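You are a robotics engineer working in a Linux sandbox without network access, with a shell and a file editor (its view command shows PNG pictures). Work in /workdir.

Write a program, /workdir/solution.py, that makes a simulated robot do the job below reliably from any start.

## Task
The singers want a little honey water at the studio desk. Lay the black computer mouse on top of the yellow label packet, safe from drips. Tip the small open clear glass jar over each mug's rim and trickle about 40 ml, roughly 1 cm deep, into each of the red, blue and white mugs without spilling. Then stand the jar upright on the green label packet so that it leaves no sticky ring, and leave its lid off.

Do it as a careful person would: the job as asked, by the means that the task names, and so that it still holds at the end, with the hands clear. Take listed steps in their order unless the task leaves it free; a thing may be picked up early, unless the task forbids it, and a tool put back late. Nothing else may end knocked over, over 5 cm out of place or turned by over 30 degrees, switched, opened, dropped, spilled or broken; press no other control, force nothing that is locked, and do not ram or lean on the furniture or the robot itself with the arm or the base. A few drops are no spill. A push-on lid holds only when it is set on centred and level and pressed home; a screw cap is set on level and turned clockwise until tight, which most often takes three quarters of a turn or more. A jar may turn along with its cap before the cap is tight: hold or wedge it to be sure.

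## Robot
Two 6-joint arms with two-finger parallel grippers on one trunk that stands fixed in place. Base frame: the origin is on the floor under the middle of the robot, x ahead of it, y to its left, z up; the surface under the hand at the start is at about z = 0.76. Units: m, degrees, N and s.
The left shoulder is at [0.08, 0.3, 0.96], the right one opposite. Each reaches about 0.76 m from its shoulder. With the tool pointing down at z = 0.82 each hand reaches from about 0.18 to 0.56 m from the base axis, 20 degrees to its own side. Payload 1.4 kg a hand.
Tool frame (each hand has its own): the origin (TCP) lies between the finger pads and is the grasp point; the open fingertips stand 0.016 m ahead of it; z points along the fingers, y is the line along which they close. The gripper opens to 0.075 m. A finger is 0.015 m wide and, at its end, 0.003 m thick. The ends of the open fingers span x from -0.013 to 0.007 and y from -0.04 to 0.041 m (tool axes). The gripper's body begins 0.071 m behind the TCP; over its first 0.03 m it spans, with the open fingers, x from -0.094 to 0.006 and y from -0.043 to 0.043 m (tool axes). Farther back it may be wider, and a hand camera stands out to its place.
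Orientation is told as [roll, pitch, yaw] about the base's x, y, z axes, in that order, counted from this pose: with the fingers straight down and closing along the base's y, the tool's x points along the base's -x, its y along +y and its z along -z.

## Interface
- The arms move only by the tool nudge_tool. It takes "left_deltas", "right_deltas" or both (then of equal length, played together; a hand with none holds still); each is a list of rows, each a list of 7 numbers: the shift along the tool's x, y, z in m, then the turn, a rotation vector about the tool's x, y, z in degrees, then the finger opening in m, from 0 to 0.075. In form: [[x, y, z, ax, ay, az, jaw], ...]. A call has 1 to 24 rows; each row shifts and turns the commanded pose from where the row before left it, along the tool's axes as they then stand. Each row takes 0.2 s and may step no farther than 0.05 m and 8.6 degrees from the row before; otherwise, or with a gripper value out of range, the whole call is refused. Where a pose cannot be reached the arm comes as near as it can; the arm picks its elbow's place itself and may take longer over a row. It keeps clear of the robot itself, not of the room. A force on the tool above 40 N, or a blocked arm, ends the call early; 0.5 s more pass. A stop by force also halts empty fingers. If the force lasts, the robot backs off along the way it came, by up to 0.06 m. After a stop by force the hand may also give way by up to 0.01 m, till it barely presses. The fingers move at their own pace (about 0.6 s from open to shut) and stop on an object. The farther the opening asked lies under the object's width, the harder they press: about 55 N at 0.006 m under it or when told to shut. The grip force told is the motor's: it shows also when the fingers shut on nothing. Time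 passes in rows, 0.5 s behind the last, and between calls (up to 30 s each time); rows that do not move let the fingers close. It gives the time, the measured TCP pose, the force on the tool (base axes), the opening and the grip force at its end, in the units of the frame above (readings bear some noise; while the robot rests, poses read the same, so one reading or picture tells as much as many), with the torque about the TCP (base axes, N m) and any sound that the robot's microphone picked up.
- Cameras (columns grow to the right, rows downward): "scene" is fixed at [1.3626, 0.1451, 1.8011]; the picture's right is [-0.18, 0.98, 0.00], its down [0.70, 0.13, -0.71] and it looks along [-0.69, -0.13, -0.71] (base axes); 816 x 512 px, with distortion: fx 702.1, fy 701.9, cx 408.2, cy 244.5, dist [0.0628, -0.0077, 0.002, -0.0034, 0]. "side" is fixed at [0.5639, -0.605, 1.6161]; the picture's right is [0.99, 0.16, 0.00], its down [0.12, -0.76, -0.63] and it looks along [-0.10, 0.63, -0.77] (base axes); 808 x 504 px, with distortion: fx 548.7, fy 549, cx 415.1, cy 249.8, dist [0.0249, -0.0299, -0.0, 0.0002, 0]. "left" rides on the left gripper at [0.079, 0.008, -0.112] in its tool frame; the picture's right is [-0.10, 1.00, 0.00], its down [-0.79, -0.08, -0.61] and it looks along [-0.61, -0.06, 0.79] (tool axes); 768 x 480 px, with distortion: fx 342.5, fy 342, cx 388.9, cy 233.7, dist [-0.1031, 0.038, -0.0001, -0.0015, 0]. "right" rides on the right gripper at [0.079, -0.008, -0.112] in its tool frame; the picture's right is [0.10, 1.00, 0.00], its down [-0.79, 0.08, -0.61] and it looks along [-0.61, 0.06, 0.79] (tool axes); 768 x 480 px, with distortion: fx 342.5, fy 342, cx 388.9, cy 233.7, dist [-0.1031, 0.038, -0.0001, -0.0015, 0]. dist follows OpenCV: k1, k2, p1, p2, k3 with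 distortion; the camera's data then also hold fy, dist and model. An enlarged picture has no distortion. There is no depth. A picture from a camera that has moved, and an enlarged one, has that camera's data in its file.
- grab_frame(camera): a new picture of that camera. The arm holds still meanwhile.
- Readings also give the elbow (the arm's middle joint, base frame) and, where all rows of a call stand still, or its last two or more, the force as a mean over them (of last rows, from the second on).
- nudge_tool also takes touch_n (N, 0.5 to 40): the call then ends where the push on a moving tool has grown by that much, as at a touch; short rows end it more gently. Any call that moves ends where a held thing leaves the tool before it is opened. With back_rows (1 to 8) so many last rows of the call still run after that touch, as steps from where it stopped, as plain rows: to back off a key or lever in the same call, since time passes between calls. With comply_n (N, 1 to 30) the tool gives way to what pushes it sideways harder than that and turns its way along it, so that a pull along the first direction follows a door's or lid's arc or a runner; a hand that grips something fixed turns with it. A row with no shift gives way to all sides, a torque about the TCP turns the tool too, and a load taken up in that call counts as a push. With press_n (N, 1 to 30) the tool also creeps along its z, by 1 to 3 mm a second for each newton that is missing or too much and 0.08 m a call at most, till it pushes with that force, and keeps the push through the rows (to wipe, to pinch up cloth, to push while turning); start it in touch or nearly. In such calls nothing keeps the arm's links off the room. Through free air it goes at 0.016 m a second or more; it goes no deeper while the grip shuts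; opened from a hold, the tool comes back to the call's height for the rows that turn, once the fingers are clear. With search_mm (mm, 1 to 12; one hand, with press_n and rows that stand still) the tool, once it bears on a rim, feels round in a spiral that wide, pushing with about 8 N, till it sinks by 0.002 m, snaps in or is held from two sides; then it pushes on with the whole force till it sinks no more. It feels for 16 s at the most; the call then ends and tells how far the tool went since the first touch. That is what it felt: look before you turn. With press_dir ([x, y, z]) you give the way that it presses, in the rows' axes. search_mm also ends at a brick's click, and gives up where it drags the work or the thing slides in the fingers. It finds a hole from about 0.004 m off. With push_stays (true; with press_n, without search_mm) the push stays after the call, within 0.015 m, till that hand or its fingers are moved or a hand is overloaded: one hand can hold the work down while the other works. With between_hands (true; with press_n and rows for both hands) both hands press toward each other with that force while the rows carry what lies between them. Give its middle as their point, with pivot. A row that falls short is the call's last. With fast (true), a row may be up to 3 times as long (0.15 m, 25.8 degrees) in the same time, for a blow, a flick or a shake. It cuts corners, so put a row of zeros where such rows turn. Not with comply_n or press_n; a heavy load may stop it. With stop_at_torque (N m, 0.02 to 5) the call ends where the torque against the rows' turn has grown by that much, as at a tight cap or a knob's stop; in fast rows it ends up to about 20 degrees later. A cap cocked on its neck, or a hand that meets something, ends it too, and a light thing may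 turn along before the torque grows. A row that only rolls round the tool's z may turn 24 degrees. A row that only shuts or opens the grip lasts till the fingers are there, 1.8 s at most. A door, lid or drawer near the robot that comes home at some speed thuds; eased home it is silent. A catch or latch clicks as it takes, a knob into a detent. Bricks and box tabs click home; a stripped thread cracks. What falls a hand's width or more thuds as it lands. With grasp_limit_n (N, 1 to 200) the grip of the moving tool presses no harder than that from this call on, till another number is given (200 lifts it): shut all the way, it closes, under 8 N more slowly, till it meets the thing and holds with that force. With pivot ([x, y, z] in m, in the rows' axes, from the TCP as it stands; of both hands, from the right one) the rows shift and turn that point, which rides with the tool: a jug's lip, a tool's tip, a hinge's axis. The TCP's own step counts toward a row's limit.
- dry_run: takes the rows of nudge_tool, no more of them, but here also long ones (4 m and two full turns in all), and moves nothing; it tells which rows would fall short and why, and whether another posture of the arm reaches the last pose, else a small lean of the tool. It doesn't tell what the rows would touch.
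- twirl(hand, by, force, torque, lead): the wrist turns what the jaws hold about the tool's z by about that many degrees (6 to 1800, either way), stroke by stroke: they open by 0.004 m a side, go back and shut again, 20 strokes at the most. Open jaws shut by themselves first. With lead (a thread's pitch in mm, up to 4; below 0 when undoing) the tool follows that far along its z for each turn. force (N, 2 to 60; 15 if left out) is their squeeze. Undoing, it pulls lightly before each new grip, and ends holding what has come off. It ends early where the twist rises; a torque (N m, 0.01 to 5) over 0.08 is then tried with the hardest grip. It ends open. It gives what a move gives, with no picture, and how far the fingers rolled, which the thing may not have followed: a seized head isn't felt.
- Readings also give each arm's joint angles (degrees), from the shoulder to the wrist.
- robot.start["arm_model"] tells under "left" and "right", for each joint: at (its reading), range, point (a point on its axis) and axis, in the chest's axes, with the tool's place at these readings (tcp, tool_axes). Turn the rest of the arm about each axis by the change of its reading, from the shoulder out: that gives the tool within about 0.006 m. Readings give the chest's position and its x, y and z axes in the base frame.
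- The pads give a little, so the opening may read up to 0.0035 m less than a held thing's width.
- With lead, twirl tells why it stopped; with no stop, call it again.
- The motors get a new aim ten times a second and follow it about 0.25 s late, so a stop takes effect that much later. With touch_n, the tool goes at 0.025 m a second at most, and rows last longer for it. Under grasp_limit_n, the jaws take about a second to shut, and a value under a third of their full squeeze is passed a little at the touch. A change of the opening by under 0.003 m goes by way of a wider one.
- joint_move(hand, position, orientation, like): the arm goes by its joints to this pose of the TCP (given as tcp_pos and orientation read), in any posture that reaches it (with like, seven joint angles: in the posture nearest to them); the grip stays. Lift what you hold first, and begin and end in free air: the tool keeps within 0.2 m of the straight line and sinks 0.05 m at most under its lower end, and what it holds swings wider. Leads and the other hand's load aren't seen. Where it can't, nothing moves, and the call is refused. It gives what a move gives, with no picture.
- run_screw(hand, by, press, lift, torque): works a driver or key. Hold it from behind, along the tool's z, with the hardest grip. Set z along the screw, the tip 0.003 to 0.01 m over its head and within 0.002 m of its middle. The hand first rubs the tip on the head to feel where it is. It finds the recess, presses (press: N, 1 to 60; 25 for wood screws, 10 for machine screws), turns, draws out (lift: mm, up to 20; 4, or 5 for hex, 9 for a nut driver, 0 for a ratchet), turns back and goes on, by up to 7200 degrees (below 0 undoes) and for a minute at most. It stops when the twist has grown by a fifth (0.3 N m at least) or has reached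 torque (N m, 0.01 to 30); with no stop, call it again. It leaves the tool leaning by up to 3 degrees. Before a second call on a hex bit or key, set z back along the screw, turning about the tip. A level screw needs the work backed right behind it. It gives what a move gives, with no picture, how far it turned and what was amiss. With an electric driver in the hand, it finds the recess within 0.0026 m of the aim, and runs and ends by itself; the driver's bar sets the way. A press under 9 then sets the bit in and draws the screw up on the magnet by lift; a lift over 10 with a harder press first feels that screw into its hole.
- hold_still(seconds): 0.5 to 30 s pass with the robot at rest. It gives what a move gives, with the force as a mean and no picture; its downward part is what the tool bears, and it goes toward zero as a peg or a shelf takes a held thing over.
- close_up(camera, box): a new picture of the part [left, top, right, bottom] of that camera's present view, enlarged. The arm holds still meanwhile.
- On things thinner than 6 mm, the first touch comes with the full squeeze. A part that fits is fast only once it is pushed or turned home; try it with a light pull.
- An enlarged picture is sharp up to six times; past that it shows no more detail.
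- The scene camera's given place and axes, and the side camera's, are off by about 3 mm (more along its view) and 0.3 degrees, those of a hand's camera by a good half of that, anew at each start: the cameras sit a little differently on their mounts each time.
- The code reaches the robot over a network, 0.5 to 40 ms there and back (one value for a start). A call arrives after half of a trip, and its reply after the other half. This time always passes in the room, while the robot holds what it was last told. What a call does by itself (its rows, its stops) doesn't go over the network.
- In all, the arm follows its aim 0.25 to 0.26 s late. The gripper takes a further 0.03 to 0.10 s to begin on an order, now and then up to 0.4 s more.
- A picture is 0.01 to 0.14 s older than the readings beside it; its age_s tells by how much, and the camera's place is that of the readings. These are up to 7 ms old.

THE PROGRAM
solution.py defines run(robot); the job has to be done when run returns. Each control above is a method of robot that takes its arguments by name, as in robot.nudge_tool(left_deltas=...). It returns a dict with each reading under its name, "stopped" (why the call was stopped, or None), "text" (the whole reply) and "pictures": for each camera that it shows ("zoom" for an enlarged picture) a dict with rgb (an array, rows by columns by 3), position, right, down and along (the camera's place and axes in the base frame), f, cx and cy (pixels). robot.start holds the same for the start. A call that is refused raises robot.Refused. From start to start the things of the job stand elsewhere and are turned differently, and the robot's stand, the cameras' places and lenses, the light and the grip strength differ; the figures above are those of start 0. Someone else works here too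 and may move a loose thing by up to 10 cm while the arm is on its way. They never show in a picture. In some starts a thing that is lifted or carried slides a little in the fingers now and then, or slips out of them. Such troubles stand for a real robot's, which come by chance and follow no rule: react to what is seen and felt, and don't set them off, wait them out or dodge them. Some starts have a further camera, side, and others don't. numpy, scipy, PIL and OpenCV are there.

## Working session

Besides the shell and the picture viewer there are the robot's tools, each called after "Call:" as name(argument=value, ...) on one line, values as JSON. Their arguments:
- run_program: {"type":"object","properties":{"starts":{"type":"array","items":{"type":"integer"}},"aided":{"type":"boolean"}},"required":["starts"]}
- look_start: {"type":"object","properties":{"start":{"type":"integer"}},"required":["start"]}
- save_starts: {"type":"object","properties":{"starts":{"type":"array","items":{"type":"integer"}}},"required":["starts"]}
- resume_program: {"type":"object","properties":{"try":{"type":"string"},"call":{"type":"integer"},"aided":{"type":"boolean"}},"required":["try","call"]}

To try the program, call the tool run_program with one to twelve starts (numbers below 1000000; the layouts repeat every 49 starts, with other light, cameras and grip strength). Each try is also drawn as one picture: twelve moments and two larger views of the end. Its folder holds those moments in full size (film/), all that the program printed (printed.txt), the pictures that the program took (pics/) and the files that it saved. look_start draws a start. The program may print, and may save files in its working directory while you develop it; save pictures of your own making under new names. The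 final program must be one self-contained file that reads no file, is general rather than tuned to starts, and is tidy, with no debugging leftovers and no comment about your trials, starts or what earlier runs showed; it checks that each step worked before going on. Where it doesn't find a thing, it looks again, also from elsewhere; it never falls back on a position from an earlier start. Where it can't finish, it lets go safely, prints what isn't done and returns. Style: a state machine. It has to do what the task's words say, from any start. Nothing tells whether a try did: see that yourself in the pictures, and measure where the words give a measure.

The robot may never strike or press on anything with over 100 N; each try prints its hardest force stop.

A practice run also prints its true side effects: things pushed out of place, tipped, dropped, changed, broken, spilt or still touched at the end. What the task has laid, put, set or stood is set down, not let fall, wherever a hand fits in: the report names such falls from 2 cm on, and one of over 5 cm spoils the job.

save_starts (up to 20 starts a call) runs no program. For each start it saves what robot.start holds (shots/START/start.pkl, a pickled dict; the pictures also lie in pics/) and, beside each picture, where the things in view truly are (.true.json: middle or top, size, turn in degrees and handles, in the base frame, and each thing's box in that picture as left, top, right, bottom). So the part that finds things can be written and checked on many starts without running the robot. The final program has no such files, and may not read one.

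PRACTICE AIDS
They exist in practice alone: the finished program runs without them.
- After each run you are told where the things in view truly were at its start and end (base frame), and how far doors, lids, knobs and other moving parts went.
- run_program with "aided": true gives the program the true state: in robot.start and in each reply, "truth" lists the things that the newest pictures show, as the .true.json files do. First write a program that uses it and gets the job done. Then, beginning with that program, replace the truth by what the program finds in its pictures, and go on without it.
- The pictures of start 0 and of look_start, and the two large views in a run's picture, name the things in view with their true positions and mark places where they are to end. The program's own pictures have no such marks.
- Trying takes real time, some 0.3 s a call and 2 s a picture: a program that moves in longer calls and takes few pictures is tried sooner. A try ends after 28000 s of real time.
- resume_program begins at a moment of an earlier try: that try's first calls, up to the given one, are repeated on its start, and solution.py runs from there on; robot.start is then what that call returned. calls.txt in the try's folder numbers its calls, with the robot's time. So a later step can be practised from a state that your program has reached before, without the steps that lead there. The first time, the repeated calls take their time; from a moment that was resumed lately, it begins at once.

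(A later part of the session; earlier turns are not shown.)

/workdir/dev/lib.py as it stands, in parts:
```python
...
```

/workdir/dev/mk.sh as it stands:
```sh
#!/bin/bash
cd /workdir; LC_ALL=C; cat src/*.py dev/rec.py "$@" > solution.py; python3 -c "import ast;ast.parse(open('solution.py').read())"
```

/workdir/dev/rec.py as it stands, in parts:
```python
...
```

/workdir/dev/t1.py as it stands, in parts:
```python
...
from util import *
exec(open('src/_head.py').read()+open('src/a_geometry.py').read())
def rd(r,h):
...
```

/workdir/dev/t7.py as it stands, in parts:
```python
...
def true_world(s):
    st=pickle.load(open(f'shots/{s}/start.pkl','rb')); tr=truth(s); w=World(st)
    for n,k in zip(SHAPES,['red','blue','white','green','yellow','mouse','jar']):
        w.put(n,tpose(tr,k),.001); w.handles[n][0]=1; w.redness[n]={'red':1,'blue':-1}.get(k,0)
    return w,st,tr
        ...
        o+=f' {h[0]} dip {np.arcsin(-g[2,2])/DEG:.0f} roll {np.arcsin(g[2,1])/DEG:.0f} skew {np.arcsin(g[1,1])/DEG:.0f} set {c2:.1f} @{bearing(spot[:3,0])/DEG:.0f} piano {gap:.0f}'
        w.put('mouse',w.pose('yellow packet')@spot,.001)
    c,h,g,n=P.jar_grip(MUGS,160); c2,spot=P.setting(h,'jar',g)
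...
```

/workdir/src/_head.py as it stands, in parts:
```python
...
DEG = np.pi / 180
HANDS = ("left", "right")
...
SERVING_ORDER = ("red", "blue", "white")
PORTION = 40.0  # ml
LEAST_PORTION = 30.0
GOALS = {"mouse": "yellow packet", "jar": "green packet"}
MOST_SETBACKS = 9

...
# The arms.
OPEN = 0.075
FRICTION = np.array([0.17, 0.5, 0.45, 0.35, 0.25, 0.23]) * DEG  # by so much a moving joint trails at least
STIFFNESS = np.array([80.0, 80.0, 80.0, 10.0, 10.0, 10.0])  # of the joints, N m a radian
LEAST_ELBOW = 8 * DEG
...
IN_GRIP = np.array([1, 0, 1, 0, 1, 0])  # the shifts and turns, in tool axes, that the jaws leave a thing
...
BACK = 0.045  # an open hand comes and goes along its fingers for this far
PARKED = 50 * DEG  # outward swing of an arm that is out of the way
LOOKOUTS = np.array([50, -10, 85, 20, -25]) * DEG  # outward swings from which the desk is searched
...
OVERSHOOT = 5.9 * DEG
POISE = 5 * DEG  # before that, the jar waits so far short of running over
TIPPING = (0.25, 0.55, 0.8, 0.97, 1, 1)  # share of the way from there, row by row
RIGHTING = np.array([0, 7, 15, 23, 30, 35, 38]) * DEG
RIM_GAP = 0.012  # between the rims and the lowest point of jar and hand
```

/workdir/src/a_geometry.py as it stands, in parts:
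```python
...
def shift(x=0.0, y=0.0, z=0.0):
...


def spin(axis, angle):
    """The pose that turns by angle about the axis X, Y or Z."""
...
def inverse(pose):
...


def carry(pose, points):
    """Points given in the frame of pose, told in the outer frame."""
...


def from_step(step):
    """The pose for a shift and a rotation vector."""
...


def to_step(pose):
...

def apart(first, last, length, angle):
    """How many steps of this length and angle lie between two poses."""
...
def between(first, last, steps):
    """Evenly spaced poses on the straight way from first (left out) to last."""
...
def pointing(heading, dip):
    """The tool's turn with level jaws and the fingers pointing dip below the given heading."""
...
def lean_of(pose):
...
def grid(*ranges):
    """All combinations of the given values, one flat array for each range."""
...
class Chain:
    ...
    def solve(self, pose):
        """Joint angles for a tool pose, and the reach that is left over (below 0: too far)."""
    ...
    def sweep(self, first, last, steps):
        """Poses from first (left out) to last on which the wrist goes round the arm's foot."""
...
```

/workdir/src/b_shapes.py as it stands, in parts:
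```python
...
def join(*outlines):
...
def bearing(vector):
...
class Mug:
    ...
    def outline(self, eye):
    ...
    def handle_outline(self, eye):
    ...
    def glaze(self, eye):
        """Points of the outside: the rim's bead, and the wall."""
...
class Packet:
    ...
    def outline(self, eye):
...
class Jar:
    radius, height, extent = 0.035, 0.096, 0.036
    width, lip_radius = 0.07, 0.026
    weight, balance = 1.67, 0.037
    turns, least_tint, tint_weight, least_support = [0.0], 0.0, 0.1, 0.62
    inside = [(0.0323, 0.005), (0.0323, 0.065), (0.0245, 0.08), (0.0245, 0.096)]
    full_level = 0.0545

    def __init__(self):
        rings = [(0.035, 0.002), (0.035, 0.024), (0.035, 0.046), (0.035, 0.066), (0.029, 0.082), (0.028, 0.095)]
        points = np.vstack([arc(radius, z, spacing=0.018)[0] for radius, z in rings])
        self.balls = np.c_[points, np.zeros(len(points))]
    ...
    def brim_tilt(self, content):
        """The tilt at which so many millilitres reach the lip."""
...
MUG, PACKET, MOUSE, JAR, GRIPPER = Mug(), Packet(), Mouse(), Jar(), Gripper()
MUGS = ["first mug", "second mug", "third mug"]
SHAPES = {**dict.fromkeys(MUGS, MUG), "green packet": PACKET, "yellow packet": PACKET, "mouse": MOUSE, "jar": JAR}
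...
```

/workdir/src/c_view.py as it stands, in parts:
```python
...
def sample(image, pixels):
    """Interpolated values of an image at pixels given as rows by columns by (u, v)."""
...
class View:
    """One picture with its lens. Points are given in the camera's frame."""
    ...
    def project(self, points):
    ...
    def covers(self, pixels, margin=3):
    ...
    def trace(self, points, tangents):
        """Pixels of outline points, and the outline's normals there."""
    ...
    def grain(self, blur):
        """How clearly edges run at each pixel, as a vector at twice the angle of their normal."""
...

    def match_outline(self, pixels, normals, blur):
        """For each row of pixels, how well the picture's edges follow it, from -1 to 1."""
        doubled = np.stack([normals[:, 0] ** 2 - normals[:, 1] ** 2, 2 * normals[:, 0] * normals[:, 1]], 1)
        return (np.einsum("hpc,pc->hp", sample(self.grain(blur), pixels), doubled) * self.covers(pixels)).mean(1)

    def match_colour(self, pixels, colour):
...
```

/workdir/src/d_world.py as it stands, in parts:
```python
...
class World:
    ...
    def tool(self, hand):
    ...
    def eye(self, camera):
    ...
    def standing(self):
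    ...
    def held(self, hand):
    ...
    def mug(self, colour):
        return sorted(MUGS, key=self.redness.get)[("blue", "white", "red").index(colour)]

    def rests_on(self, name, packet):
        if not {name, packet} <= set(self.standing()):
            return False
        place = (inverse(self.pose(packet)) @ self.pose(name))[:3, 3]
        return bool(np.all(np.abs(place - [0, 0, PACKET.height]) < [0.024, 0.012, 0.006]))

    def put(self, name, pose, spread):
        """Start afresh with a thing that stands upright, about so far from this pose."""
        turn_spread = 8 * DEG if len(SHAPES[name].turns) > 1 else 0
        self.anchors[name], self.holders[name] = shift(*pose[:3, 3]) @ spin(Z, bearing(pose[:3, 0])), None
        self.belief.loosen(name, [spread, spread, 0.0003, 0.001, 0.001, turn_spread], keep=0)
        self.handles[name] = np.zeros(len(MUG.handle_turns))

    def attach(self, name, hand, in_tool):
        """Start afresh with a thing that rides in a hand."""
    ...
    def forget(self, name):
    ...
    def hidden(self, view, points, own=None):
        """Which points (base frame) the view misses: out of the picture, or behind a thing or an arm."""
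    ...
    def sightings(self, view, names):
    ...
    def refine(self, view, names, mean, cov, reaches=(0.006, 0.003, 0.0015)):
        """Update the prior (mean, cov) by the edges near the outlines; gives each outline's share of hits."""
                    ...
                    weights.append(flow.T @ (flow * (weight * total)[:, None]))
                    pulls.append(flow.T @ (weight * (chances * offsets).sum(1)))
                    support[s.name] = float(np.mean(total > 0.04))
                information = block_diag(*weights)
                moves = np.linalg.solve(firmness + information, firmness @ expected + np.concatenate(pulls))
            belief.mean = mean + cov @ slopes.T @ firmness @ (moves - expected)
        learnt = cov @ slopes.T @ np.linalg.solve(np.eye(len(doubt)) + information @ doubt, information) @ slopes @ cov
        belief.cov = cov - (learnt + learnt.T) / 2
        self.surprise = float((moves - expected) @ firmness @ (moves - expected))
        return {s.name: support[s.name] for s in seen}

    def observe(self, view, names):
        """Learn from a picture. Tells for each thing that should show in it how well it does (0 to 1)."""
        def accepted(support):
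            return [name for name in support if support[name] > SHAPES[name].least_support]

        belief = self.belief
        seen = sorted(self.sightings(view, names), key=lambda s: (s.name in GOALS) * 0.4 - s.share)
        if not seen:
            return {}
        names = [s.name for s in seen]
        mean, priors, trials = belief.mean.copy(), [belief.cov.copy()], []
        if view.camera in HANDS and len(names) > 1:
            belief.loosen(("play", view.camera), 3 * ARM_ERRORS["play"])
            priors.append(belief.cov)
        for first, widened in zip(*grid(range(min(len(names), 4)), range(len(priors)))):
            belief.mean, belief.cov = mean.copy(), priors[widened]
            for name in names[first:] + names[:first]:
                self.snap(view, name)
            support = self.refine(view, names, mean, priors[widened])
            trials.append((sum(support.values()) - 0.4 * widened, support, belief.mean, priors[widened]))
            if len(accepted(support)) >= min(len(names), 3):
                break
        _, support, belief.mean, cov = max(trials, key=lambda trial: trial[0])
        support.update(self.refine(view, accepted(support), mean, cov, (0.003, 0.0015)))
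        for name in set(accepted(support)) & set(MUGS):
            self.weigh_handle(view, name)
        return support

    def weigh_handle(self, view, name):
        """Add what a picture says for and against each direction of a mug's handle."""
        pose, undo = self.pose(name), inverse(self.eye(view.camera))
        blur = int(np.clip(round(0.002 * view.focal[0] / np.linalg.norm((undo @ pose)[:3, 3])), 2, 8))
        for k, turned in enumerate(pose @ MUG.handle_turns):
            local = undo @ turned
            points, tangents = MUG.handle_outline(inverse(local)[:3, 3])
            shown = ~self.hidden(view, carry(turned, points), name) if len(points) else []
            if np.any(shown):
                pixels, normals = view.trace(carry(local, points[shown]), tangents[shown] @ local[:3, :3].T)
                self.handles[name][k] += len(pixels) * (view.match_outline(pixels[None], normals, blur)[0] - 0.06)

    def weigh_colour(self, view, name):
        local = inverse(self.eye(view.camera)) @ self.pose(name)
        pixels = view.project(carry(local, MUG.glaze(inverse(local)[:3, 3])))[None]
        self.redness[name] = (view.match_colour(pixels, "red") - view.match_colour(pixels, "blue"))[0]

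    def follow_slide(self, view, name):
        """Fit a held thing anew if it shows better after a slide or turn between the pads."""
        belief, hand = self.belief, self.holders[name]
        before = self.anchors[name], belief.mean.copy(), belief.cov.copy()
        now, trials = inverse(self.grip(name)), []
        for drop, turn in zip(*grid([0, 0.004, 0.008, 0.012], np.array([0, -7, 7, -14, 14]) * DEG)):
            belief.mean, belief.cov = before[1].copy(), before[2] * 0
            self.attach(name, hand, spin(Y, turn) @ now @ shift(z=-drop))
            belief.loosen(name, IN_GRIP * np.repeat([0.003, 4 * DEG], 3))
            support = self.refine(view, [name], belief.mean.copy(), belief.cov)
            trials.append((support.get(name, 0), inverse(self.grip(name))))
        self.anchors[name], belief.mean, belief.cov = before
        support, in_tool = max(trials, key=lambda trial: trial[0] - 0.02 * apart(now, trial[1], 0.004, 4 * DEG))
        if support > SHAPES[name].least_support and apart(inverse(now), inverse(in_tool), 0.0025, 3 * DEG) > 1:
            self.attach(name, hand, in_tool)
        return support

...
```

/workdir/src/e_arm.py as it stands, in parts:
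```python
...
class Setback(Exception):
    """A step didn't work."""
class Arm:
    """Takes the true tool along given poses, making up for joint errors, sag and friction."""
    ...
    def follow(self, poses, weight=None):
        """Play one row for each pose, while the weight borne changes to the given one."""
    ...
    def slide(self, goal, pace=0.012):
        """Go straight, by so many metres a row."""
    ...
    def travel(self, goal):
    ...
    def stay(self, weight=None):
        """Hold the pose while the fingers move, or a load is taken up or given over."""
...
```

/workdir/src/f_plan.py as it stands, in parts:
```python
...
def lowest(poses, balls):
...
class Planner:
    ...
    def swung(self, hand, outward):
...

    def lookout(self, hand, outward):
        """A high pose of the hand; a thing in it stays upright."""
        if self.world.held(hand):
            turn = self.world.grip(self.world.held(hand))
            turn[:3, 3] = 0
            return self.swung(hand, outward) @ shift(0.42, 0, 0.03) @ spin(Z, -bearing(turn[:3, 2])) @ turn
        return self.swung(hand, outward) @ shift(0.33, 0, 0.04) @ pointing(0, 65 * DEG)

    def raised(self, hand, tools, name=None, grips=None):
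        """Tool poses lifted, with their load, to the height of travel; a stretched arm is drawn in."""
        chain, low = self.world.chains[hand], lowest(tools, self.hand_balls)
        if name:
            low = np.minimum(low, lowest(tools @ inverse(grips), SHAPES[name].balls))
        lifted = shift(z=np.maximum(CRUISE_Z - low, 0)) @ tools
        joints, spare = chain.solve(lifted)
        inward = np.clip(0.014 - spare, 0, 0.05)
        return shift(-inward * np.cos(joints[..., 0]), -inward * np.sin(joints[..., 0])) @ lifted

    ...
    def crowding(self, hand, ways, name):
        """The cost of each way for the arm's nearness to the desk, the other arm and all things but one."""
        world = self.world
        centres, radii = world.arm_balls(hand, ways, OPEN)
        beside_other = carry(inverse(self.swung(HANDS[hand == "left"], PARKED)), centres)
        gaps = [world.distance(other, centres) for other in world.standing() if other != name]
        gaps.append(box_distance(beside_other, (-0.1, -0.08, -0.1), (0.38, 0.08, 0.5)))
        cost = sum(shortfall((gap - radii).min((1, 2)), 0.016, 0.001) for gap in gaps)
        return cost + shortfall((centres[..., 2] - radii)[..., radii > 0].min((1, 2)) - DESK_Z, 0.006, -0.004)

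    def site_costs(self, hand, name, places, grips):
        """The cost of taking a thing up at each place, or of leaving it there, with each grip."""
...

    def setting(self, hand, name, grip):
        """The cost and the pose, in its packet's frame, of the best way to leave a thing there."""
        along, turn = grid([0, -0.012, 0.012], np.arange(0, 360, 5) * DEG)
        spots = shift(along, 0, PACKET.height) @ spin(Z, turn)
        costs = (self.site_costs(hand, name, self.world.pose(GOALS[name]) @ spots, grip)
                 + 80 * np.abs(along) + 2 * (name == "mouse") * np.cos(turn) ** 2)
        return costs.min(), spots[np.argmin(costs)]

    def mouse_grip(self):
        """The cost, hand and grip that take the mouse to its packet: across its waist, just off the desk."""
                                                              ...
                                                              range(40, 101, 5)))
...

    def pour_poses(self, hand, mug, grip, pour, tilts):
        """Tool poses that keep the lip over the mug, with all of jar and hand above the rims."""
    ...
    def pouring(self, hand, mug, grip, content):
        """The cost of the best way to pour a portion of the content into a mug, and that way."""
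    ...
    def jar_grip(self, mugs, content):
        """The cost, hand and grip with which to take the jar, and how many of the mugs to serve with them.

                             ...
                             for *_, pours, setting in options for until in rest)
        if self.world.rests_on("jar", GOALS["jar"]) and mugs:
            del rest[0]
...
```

View /workdir/out/m1.png

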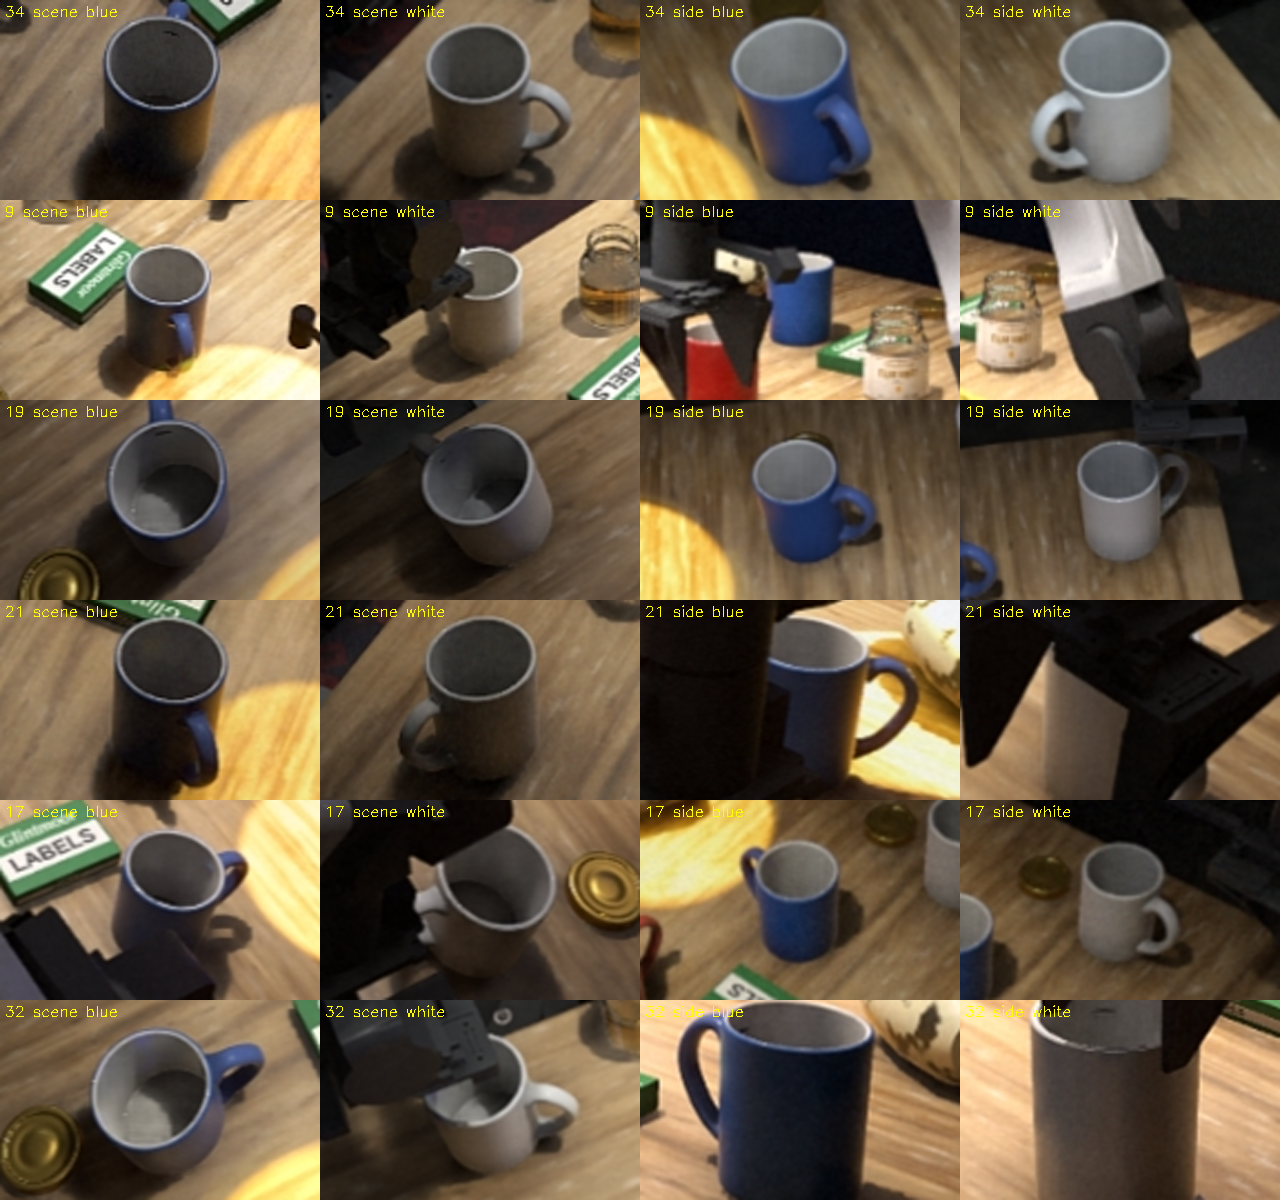

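```bash
cd /workdir && python3 - <<'E'
import re
def sub(f,a,b,c=1):
    s=open(f).read(); assert a in s,(f,a); open(f,'w').write(s.replace(a,b,c))
f='src/d_world.py'
s=open(f).read()
i=s.index('        for name in set(accepted(support)) & set(MUGS):'); j=s.index('    def follow_slide')
s=s[:i]+'''        for name in set(accepted(support)) & set(MUGS):
            self.weigh_handle(view, name)
            self.weigh_colour(view, name)
        return {s.name: support.get(s.name, 0) for s in seen if s.name in accepted(support) or s.share > 0.6}

    def observe_fingers(self, view):
        self.refine(view, [view.camera], self.belief.mean.copy(), self.belief.cov)

    def weigh_handle(self, view, name):
        """Add what a picture says for and against each direction of a mug's handle."""
        local = inverse(self.eye(view.camera)) @ self.pose(name)
        blur = int(np.clip(round(0.002 * view.focal[0] / np.linalg.norm(local[:3, 3])), 2, 8))
        outlines = [[carry(turn, part) for part in MUG.handle_outline(inverse(local @ turn)[:3, 3])]
                    for turn in MUG.handle_turns]
        points, tangents = join(*outlines)
        pixels, normals = view.trace(carry(local, points), tangents @ local[:3, :3].T)
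        votes = view.agreement(pixels[None], normals, blur)[0] - 0.06
        votes[self.hidden(view, carry(self.pose(name), points), name)] = 0
        directions = np.repeat(np.arange(len(outlines)), [len(outline[0]) for outline in outlines])
        self.handles[name] += np.bincount(directions, votes, len(outlines))

    def weigh_colour(self, view, name):
        local = inverse(self.eye(view.camera)) @ self.pose(name)
        points = MUG.glaze(inverse(local)[:3, 3])
        points = points[~self.hidden(view, carry(self.pose(name), points), name)]
        if len(points):
            pixels = view.project(carry(local, points))[None]
            self.redness[name].append((view.match_colour(pixels, "red") - view.match_colour(pixels, "blue"))[0])

'''+s[j:]
open(f,'w').write(s)
sub(f,'        self.surprise = float((moves - expected) @ firmness @ (moves - expected))\n','')
sub(f,'sorted(MUGS, key=self.redness.get)','sorted(MUGS, key=lambda name: np.mean(self.redness[name]))')
sub(f,'        self.handles[name] = np.zeros(len(MUG.handle_turns))','        self.handles[name], self.redness[name] = np.zeros(len(MUG.handle_turns)), [0.0]')
sub(f,'Tells for each thing that should show in it how well it does (0 to 1).','Tells how well each thing shows in it (0 to 1), where it can tell.')
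sub('src/c_view.py','''    def match_outline(self, pixels, normals, blur):
        """For each row of pixels, how well the picture's edges follow it, from -1 to 1."""''','''    def agreement(self, pixels, normals, blur):
        """For rows of an outline's pixels, how well the picture's edges follow it at each, from -1 to 1."""''')
sub('src/c_view.py','''        return (np.einsum("hpc,pc->hp", sample(self.grain(blur), pixels), doubled) * self.covers(pixels)).mean(1)
''','''        return np.einsum("hpc,pc->hp", sample(self.grain(blur), pixels), doubled) * self.covers(pixels)

    def match_outline(self, pixels, normals, blur):
        return self.agreement(pixels, normals, blur).mean(1)
''')
sub('src/_head.py','RIGHTING = np.array([0, 7,','RIGHTING = np.array([7,')
f='src/f_plan.py'
s=open(f).read()
i=s.index('    def lookout'); j=s.index('    def raised')
s=s[:i]+'''    def lookout(self, hand, outward):
        """A high pose of the hand, from which its camera sees far over the desk. The jar stays upright."""
        turn = pointing(0, 38 * DEG)
        if self.world.held(hand) == "jar":
            grip = self.world.grip("jar")
            turn = spin(Z, -bearing(grip[:3, 2])) @ shift(*-grip[:3, 3]) @ grip
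        return self.swung(hand, outward) @ shift(0.42, 0, 0.04) @ turn

    def lookout_for(self, hand, name):
        swing = bearing(self.world.pose(name)[:3, 3] - self.world.chains[hand].foot)
        return self.lookout(hand, swing if hand == "left" else -swing)

'''+s[j:]
s=s.replace('(0.38, 0.08, 0.5)','(0.46, 0.08, 0.5)')
i=s.index('    def setting'); j=s.index('    def mouse_grip')
s=s[:i]+'''    def setting(self, hand, name, grip, place=None):
        """The cost of the best way to leave a thing at a place (or on its packet), and its pose in that frame."""
        along, turn = grid([0, -0.012, 0.012], np.arange(0, 360, 5) * DEG)
        spots = shift(along) @ spin(Z, turn)
        costs = (self.site_costs(hand, name, (self.world.goal(name) if place is None else place) @ spots, grip)
                 + 80 * np.abs(along) + 2 * (name == "mouse") * np.cos(turn) ** 2)
        return costs.min(), spots[np.argmin(costs)]

'''+s[j:]
s=s.replace('self.world.rests_on("jar", GOALS["jar"])','self.world.at_goal("jar")')
open(f,'w').write(s)
f='src/d_world.py'
s=open(f).read()
i=s.index('    def rests_on'); j=s.index('    def put(')
s=s[:i]+'''    def goal(self, name):
        """The middle of the top of the packet on which a thing is to end."""
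        return self.pose(GOALS[name]) @ shift(z=PACKET.height)

    def at_goal(self, name):
        if not {name, GOALS[name]} <= set(self.standing()):
            return False
        return bool(np.all(np.abs(inverse(self.goal(name)) @ self.pose(name))[:3, 3] < [0.024, 0.012, 0.006]))

'''+s[j:]
open(f,'w').write(s)
sub('dev/t7.py',"w.redness[n]={'red':1,'blue':-1}.get(k,0)","w.redness[n]=[{'red':1,'blue':-1}.get(k,0)]")
sub('dev/t7.py',"w.pose('yellow packet')@spot","w.goal('mouse')@spot")
E
cat > src/g_job.py <<'E'

# ----------------------------------------------------------------------------------------------
# Looking
# ----------------------------------------------------------------------------------------------

class Eyes:
    """Takes the pictures that keep the estimate up to date."""

    def __init__(self, robot, world):
        self.robot, self.world = robot, world

    def view(self, camera):
        return View(camera, self.robot.grab_frame(camera=camera)["pictures"][camera])

    def inspect(self, camera, name):
        """Whether an enlarged picture shows a thing where it is believed to be; None if it can't tell."""
        lens = self.world.lenses[camera]
        for sighting in self.world.sightings(lens, [name]):
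            margin = 0.035 * sighting.scale
            corners = np.clip([sighting.pixels.min(0) - margin, sighting.pixels.max(0) + margin], 0, lens.size)
            reply = self.robot.close_up(camera=camera, box=corners.astype(int).ravel().tolist())
            for support in self.world.observe(View(camera, reply["pictures"]["zoom"]), [name]).values():
                return support > max(SHAPES[name].least_support, 0.72)
        return None

    def is_gone(self, name, suspected):
        """Ask the fixed cameras; where neither can tell, a suspicion stands."""
        for camera in self.world.fixed:
            there = self.inspect(camera, name)
            if there:
                return False
            suspected = suspected or there is not None
        return suspected

    def review(self, hand, targets=()):
        """Look with a hand's camera, making sure of the targets. Forgets and tells what has left its place."""
        world = self.world
        support = world.observe(self.view(hand), world.standing())
        unsure = [name for name in world.standing()
                  if support.get(name, name not in targets) <= SHAPES[name].least_support]
        gone = [name for name in unsure if self.is_gone(name, name in support)]
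        for name in gone:
            world.forget(name)
        return gone

    def watch(self, hand, *targets):
        gone = self.review(hand, targets)
        if gone:
            raise Setback("not where it was: " + ", ".join(gone))

    def missing(self):
        return [name for name in SHAPES if name not in self.world.anchors]

    def search(self, camera):
        """Look for the missing things, and keep those finds that an enlarged picture bears out."""
        view = self.view(camera)
        for name in self.missing():
            for _, pose in self.world.search(view, name, 3):
                self.world.put(name, pose, 0.015)
                if self.inspect(camera, name):
                    break
                self.world.forget(name)


# ----------------------------------------------------------------------------------------------
# The job
# ----------------------------------------------------------------------------------------------

class State(Enum):
    RISE = auto()
    SURVEY = auto()
    DECIDE = auto()
    TAKE = auto()
    POUR = auto()
    SET_DOWN = auto()
    RECOVER = auto()
    GIVE_UP = auto()
    END = auto()


class Job:
    """Each state's method does its step and names the next state, or raises a Setback."""

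    def __init__(self, robot):
        self.robot = robot
        self.world = World(robot.start)
        self.planner = Planner(self.world)
        self.eyes = Eyes(robot, self.world)
        self.arms = {hand: Arm(robot, self.world, hand) for hand in HANDS}
        self.served = dict.fromkeys(SERVING_ORDER, 0.0)
        self.hand, self.name, self.grip = HANDS[0], None, None  # the hand at work, its thing and its grip
        self.round = []  # the colours to serve with that grip
        self.origin = None  # where the thing was taken up
        self.way_back = []  # the poses by which the hand came down

    def run(self):
        steps = {State.RISE: self.rise, State.SURVEY: self.survey, State.DECIDE: self.decide,
                 State.TAKE: self.take, State.POUR: self.pour, State.SET_DOWN: self.set_down,
                 State.RECOVER: self.recover, State.GIVE_UP: self.give_up}
        state, setbacks = State.RISE, 0
        while state is not State.END:
            try:
                state = steps[state]()
            except (Setback, self.robot.Refused) as trouble:
                print(f"{state.name}: {trouble}")
                setbacks += 1
                state = (State.RECOVER if setbacks <= MOST_SETBACKS else
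                         State.GIVE_UP if setbacks <= MOST_SETBACKS + 2 else State.END)
        print("Not done: " + "; ".join(self.undone()) if self.undone() else "The job is done.")

    @property
    def arm(self):
        return self.arms[self.hand]

    @property
    def content(self):
        return JAR.full - sum(self.served.values())

    def unserved(self):
        return [colour for colour in SERVING_ORDER if self.served[colour] < LEAST_PORTION]

    def undone(self):
        return ([f"the {name} is not on the {GOALS[name]}" for name in GOALS if not self.world.at_goal(name)]
                + [f"the {colour} mug lacks its portion" for colour in self.unserved()])

    # The states.

    def rise(self):
        for hand, arm in self.arms.items():
            arm.slide(shift(z=0.07) @ self.world.tool(hand))
        return State.SURVEY

    def survey(self):
        """Check the known things and find the others, from as many lookouts as it takes."""
        for outward in LOOKOUTS:
            for hand in sorted(HANDS, key=lambda hand: hand != self.hand):
                self.arms[hand].travel(self.planner.lookout(hand, outward))
                self.eyes.review(hand, GOALS if hand != self.hand else ())
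            for camera in [*self.world.fixed, *HANDS]:
                if self.eyes.missing():
                    self.eyes.search(camera)
            if not self.eyes.missing():
                return State.DECIDE
        raise Setback("not found: " + ", ".join(self.eyes.missing()))

    def decide(self):
        world = self.world
        if world.held(self.hand):
            return State.POUR if set(self.round) & set(self.unserved()) else State.SET_DOWN
        if not self.undone():
            return State.END
        if not world.at_goal("mouse"):
            name, (cost, hand, grip), count = "mouse", self.planner.mouse_grip(), 0
        else:
            mugs = [world.mug(colour) for colour in self.unserved()]
            name, (cost, hand, grip, count) = "jar", self.planner.jar_grip(mugs, self.content)
        if not np.isfinite(cost):
            raise Setback(f"no way to handle the {name}")
        self.hand, self.name, self.grip, self.round = hand, name, grip, self.unserved()[:count]
        return State.TAKE

    def take(self):
        world, hand, name, arm = self.world, self.hand, self.name, self.arm

        def grasp(back):
            return world.pose(name) @ self.grip @ shift(z=-back)

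        other = HANDS[hand == "left"]
        self.arms[other].travel(self.planner.lookout(other, PARKED))
        arm.travel(self.planner.lookout_for(hand, name))
        self.eyes.watch(hand, name)
        world.observe_fingers(self.eyes.view(hand))
        arm.travel(self.planner.raised(hand, grasp(BACK)))
        self.eyes.watch(hand, name)
        self.approach(lambda: grasp(BACK), 0.05, name)
        self.approach(lambda: grasp(0), 0.025, name)

        self.origin = world.pose(name)
        deviation = to_step(inverse(world.tool(hand)) @ grasp(0))
        arm.jaw = 0.0
        arm.stay()
        if not -0.007 < world.openings[hand] - SHAPES[name].width < 0.003:
            raise Setback(f"the fingers missed the {name}")
        world.attach(name, hand, from_step(IN_GRIP * deviation) @ inverse(self.grip))
        self.way_back = []
        arm.stay(SHAPES[name].weight + (name == "jar") * NEWTON_PER_ML * self.content)
        self.lift()
        self.check_hold()
        return State.DECIDE

    def pour(self):
        world, hand, arm, content = self.world, self.hand, self.arm, self.content
        colour = self.unserved()[0]
        mug = world.mug(colour)
        cost, way = self.planner.pouring(hand, mug, world.grip("jar"), content)
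        if not np.isfinite(cost) or world.grip("jar")[2, 3] > JAR.highest_grip:
            return State.SET_DOWN

        def poses(tilts):
            return self.planner.pour_poses(hand, mug, world.grip("jar"), way, np.atleast_1d(tilts))

        arm.travel(poses(0)[0])
        self.eyes.watch(hand, mug)
        if self.check_hold():
            return State.POUR
        poise = JAR.brim_tilt(content) - POISE
        peak = JAR.brim_tilt(content - PORTION + self.served[colour]) + OVERSHOOT
        for tilts in np.split(np.linspace(0, poise, 17)[1:], 2):
            self.way_back.append(world.tool(hand))
            arm.follow(poses(tilts))
            self.eyes.watch(hand, mug)
        if self.check_hold():
            raise Setback("the jar slid in the fingers")
        self.approach(lambda: poses(poise)[0], 0.025, mug)

        tipping, righting = poses(poise + np.array(TIPPING) * (peak - poise)), poses(peak - RIGHTING)
        self.served[colour] = PORTION
        arm.follow(tipping, JAR.weight + NEWTON_PER_ML * self.content)
        view, joints = self.eyes.view(hand), world.joints[hand]
        arm.follow(righting)
        arm.follow(poses(np.linspace(peak - RIGHTING[-1], 0, 10)[1:]))
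        self.way_back = []
        self.check_hold()
        return State.DECIDE

    def set_down(self):
        world, hand, name = self.world, self.hand, self.name
        self.round = []
        if np.isfinite(self.planner.setting(hand, name, world.grip(name))[0]):
            self.leave(lambda: world.goal(name), GOALS[name])
        else:
            self.leave(lambda: self.origin)
        if not world.at_goal(name):
            raise Setback(f"the {name} didn't come to rest on the {GOALS[name]}")
        return State.SURVEY

    def recover(self):
        self.back_off()
        return State.SURVEY

    def give_up(self):
        self.back_off()
        if self.world.held(self.hand):
            self.leave(lambda: self.origin)
        return State.END

    # Moves that several states share.

    def approach(self, goal, stride, *targets):
        """Go to a pose that rests on what is seen, with a look after each stride."""
        world, hand = self.world, self.hand
        strides = int(np.ceil(apart(world.tool(hand), goal(), stride, 30 * DEG)))
        for left in [*range(strides, 0, -1), 1, 1, 1]:
            if apart(world.tool(hand), goal(), 0.002, 2 * DEG) < 1:
                break
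            self.way_back.append(world.tool(hand))
            self.arm.slide(between(world.tool(hand), goal(), left)[0])
            self.eyes.watch(hand, *targets)
        if apart(world.tool(hand), goal(), 0.006, 4 * DEG) > 1:
            raise Setback("the hand didn't get to its place")

    def lift(self):
        world, name = self.world, self.world.held(self.hand)
        self.arm.slide(self.planner.raised(self.hand, world.tool(self.hand), name, name and world.grip(name)), 0.008)

    def check_hold(self):
        """Make sure that the thing is still in the hand. Tells whether it has slid there."""
        if self.world.openings[self.hand] < LEAST_HOLD:
            raise Setback(f"the {self.name} has left the fingers")
        return self.world.follow_slide(self.eyes.view(self.hand), self.name)

    def leave(self, place, *targets):
        """Set the held thing down at a place, let go of it and draw the hand away."""
        world, hand, name, arm = self.world, self.hand, self.name, self.arm
        spot = self.planner.setting(hand, name, world.grip(name), place())[1]

        def above(height):
            return shift(z=height) @ place() @ spot @ world.grip(name)

        arm.travel(self.planner.raised(hand, above(0), name, world.grip(name)))
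        self.eyes.watch(hand, *targets)
        self.check_hold()
        self.approach(lambda: above(0.02), 0.05, *targets)
        self.check_hold()
        self.approach(lambda: above(0.008), 0.05, *targets)
        arm.slide(above(-0.001), 0.002)
        arm.stay(0.0)
        pose = world.pose(name)
        pose[2, 3] = place()[2, 3]
        world.put(name, pose, 0.004)
        self.way_back = [world.tool(hand) @ shift(z=-BACK)]
        self.back_off()
        self.eyes.watch(hand, name)

    def back_off(self):
        """Open a hand that holds nothing, go back the way it came, and up to the height of travel."""
        world, hand, arm = self.world, self.hand, self.arm
        if world.held(hand) and world.openings[hand] < LEAST_HOLD:
            world.forget(world.held(hand))
        if not world.held(hand) and arm.jaw < OPEN:
            arm.jaw = OPEN
            arm.stay(0.0)
        while self.way_back:
            arm.slide(self.way_back.pop(), 0.008)
        self.lift()


def run(robot):
    Job(robot).run()
E
python3 - <<'E'
def sub(f,a,b,c=1):
    s=open(f).read(); assert a in s,(f,a); open(f,'w').write(s.replace(a,b,c))
sub('/workdir/src/_head.py','LEAST_PORTION = 30.0\n','LEAST_PORTION = 30.0\nNEWTON_PER_ML = 0.0098\n')
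sub('/workdir/src/_head.py','OPEN = 0.075\n','OPEN = 0.075\nLEAST_HOLD = 0.03  # fingers that are closer than this are empty\n')
sub('/workdir/src/b_shapes.py','    width, lip_radius = 0.07, 0.026\n','    width, lip_radius, highest_grip = 0.07, 0.026, 0.065\n')
sub('/workdir/src/d_world.py','''        if support > SHAPES[name].least_support and apart(inverse(now), inverse(in_tool), 0.0025, 3 * DEG) > 1:
            self.attach(name, hand, in_tool)
        return support''','''        slid = support > SHAPES[name].least_support and apart(inverse(now), inverse(in_tool), 0.0025, 3 * DEG) > 1
        if slid:
            self.attach(name, hand, in_tool)
        return slid''')
E
cat > dev/t9.py <<'E'
from lib import *
from t7 import true_world
w,st,tr=true_world(0); P=Planner(w); c=w.chains['left']
for dip in (10,15,22,29,38,45,55):
    T=P.swung('left',0)@shift(.42,0,.04)@pointing(0,dip*DEG); q,sp=c.solve(T); print(dip,q/DEG,sp)
print(c.limits.T/DEG)
a=shift(z=.07)@w.tool('left'); b=P.lookout('left',PARKED); W=c.sweep(a,b,1); print(c.solve(W)[0][::3]/DEG, W[::3,:3,3], np.abs(W[-1]-b).max(), lowest(W,P.hand_balls))
print([JAR.brim_tilt(JAR.full-40*k)/DEG for k in range(4)])
E
python3 dev/t9.py; grep -n "" runs/009_start196/calls.txt | sed -n '30,50p' | cut -c1-150
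```

```text
10 [  0.01 -99.1  131.61 -22.51  -0.01   0.  ] 0.30440550659023347
15 [  0.01 -99.83 127.05 -12.22  -0.01   0.  ] 0.28586399134636326
22 [  0.01 -99.17 120.02   1.15  -0.01   0.  ] 0.25800262771096816
29 [  0.01 -96.97 112.38  13.59  -0.01   0.01] 0.22883044564464433
38 [  0.01 -92.42 101.8   28.62  -0.01   0.01] 0.1905556534886303
45 [  0.01 -87.84  93.01  39.82  -0.01   0.01] 0.1608321122126843
55 [  0.01 -79.97  79.49  55.48  -0.01   0.01] 0.11923710081220146
[[-147.   -177.      8.    -73.23  -87.   -117.  ]
 [ 172.     27.    160.24  100.77   87.    117.  ]]
[[  4.12 -68.2   70.21  83.71   0.36   0.2 ]
 [ 15.59 -74.97  79.01  69.75   0.26   0.18]
 [ 27.07 -81.28  87.18  55.96   0.16   0.14]
 [ 38.54 -87.11  94.77  42.27   0.07   0.08]
 [ 50.01 -92.42 101.8   28.62  -0.01   0.01]] [[0.4  0.33 0.95]
 [0.41 0.4  0.95]
 [0.4  0.48 0.96]
 [0.38 0.55 0.98]
 [0.33 0.62 1.  ]] 3.3306690738754696e-16 [0.94 0.94 0.94 0.94 0.94 0.94 0.95 0.95 0.96 0.96 0.97 0.98 0.99]
[np.float64(57.27848037243207), np.float64(65.0502057540006), np.float64(72.99585210825093), np.float64(82.0919512381512)]
30:30 41.2 s grab_frame
31:31 43.1 s nudge_tool
32:32 43.1 s grab_frame
33:33 45.3 s nudge_tool
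34:34 45.3 s close_up
35:35 46.3 s nudge_tool
36:36 46.3 s close_up
37:37 47.6 s hold_still
38:38 47.6 s close_up
39:39 47.7 s grab_frame
40:40 52.3 s nudge_tool
41:41 52.3 s grab_frame
42:42 52.8 s close_up
43:43 58.2 s nudge_tool
44:44 58.2 s grab_frame
45:45 62.7 s nudge_tool
46:46 62.7 s grab_frame
47:47 64.3 s nudge_tool
48:48 64.4 s grab_frame
49:49 66.2 s nudge_tool
50:50 66.3 s close_up
```

```bash
cd /workdir && cat > dev/j1.py <<'E'
import copy
AB=dict(zip(SHAPES,'1 2 3 g y m j'.split()))
def main(robot):
    np.set_printoptions(precision=1,suppress=True,linewidth=190)
    job=Job(robot); w=job.world; N=lambda:len(robot.log)-1
    def snap(): robot.log[-1][2].setdefault('w',copy.deepcopy({k:v for k,v in w.__dict__.items() if k not in('lenses','chains') and not callable(v)}))
    def wrap_(o,n,after=None,before=None):
        f=getattr(o,n)
        def g(*a,**k):
            if before: before(*a,**k)
            r=f(*a,**k)
            if after: after(r,*a,**k)
            return r
        setattr(o,n,g)
    def err():
        o=''
        for n,t in(('jar','honey jar'),('mouse','computer mouse')):
            if n in w.anchors and w.holders[n]:
                o+=' lean %.1f'%(lean_of(w.pose(n))/DEG)
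                for x in robot.log[-1][2].get('truth') or []:
                    if x['name']==t: o+=f" true {x['tilt']} {(carry(w.pose(n),np.array([[0,0,SHAPES[n].height/2]]))[0]-x['centre'])*1000}"
        return o
    for s in 'rise survey decide take pour set_down recover give_up'.split():
        wrap_(job,s,before=lambda s=s:print('==',s,N(),job.hand,job.name,job.round))
    def obs(r,v,names):
        print(' ',N(),robot.log[-1][0][0],v.camera[:2],' '.join(f'{AB[k]}:{x*100:.0f}' for k,x in r.items()),err())
    wrap_(w,'observe',obs,lambda *a:snap())
    def g(n): G=w.grip(n); return f'{G[:3,3]*1000} dip {np.arcsin(-G[2,2])/DEG:.1f}'
    wrap_(w,'follow_slide',lambda r,v,n:print(' ',N(),'slide',r,g(n),err()),lambda *a:snap())
    wrap_(w,'search',lambda r,v,n,c:print(' ',N(),'search',v.camera,AB[n],[(int(s*100),*[int(x*1000) for x in p[:3,3]]) for s,p in r]),lambda *a:snap())
    for h,a in job.arms.items():
        def rep(_,poses,weight=None,h=h):
            r=robot.log[-1][2]; e=to_step(inverse(poses[-1])@w.tool(h))
            print(N(),h[0].upper(),r['time'],(poses[-1][:3,3]*1000).astype(int),'e',(w.tool(h)-poses[-1])[:3,3]*1000,'%.1f'%(np.linalg.norm(e[3:])/DEG),'o%.1f'%(r[h+'_opening']*1000),'F%.0f'%np.linalg.norm(r[h+'_ft_force']),r.get('sound') or '')
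        wrap_(a,'follow',rep)
    wrap_(job.planner,'mouse_grip',lambda r:print('plan mouse %.1f'%r[0],r[1],r[2] is not None and np.arcsin([-r[2][2,2],r[2][2,1],r[2][1,1]])/DEG))
    wrap_(job.planner,'jar_grip',lambda r,*a:print('plan jar %.1f'%r[0],r[1],r[2][2,3]*1000,r[3]))
    job.run(); print(job.served)
E
dev/mk.sh dev/j1.py
```

```text
(no output)
```

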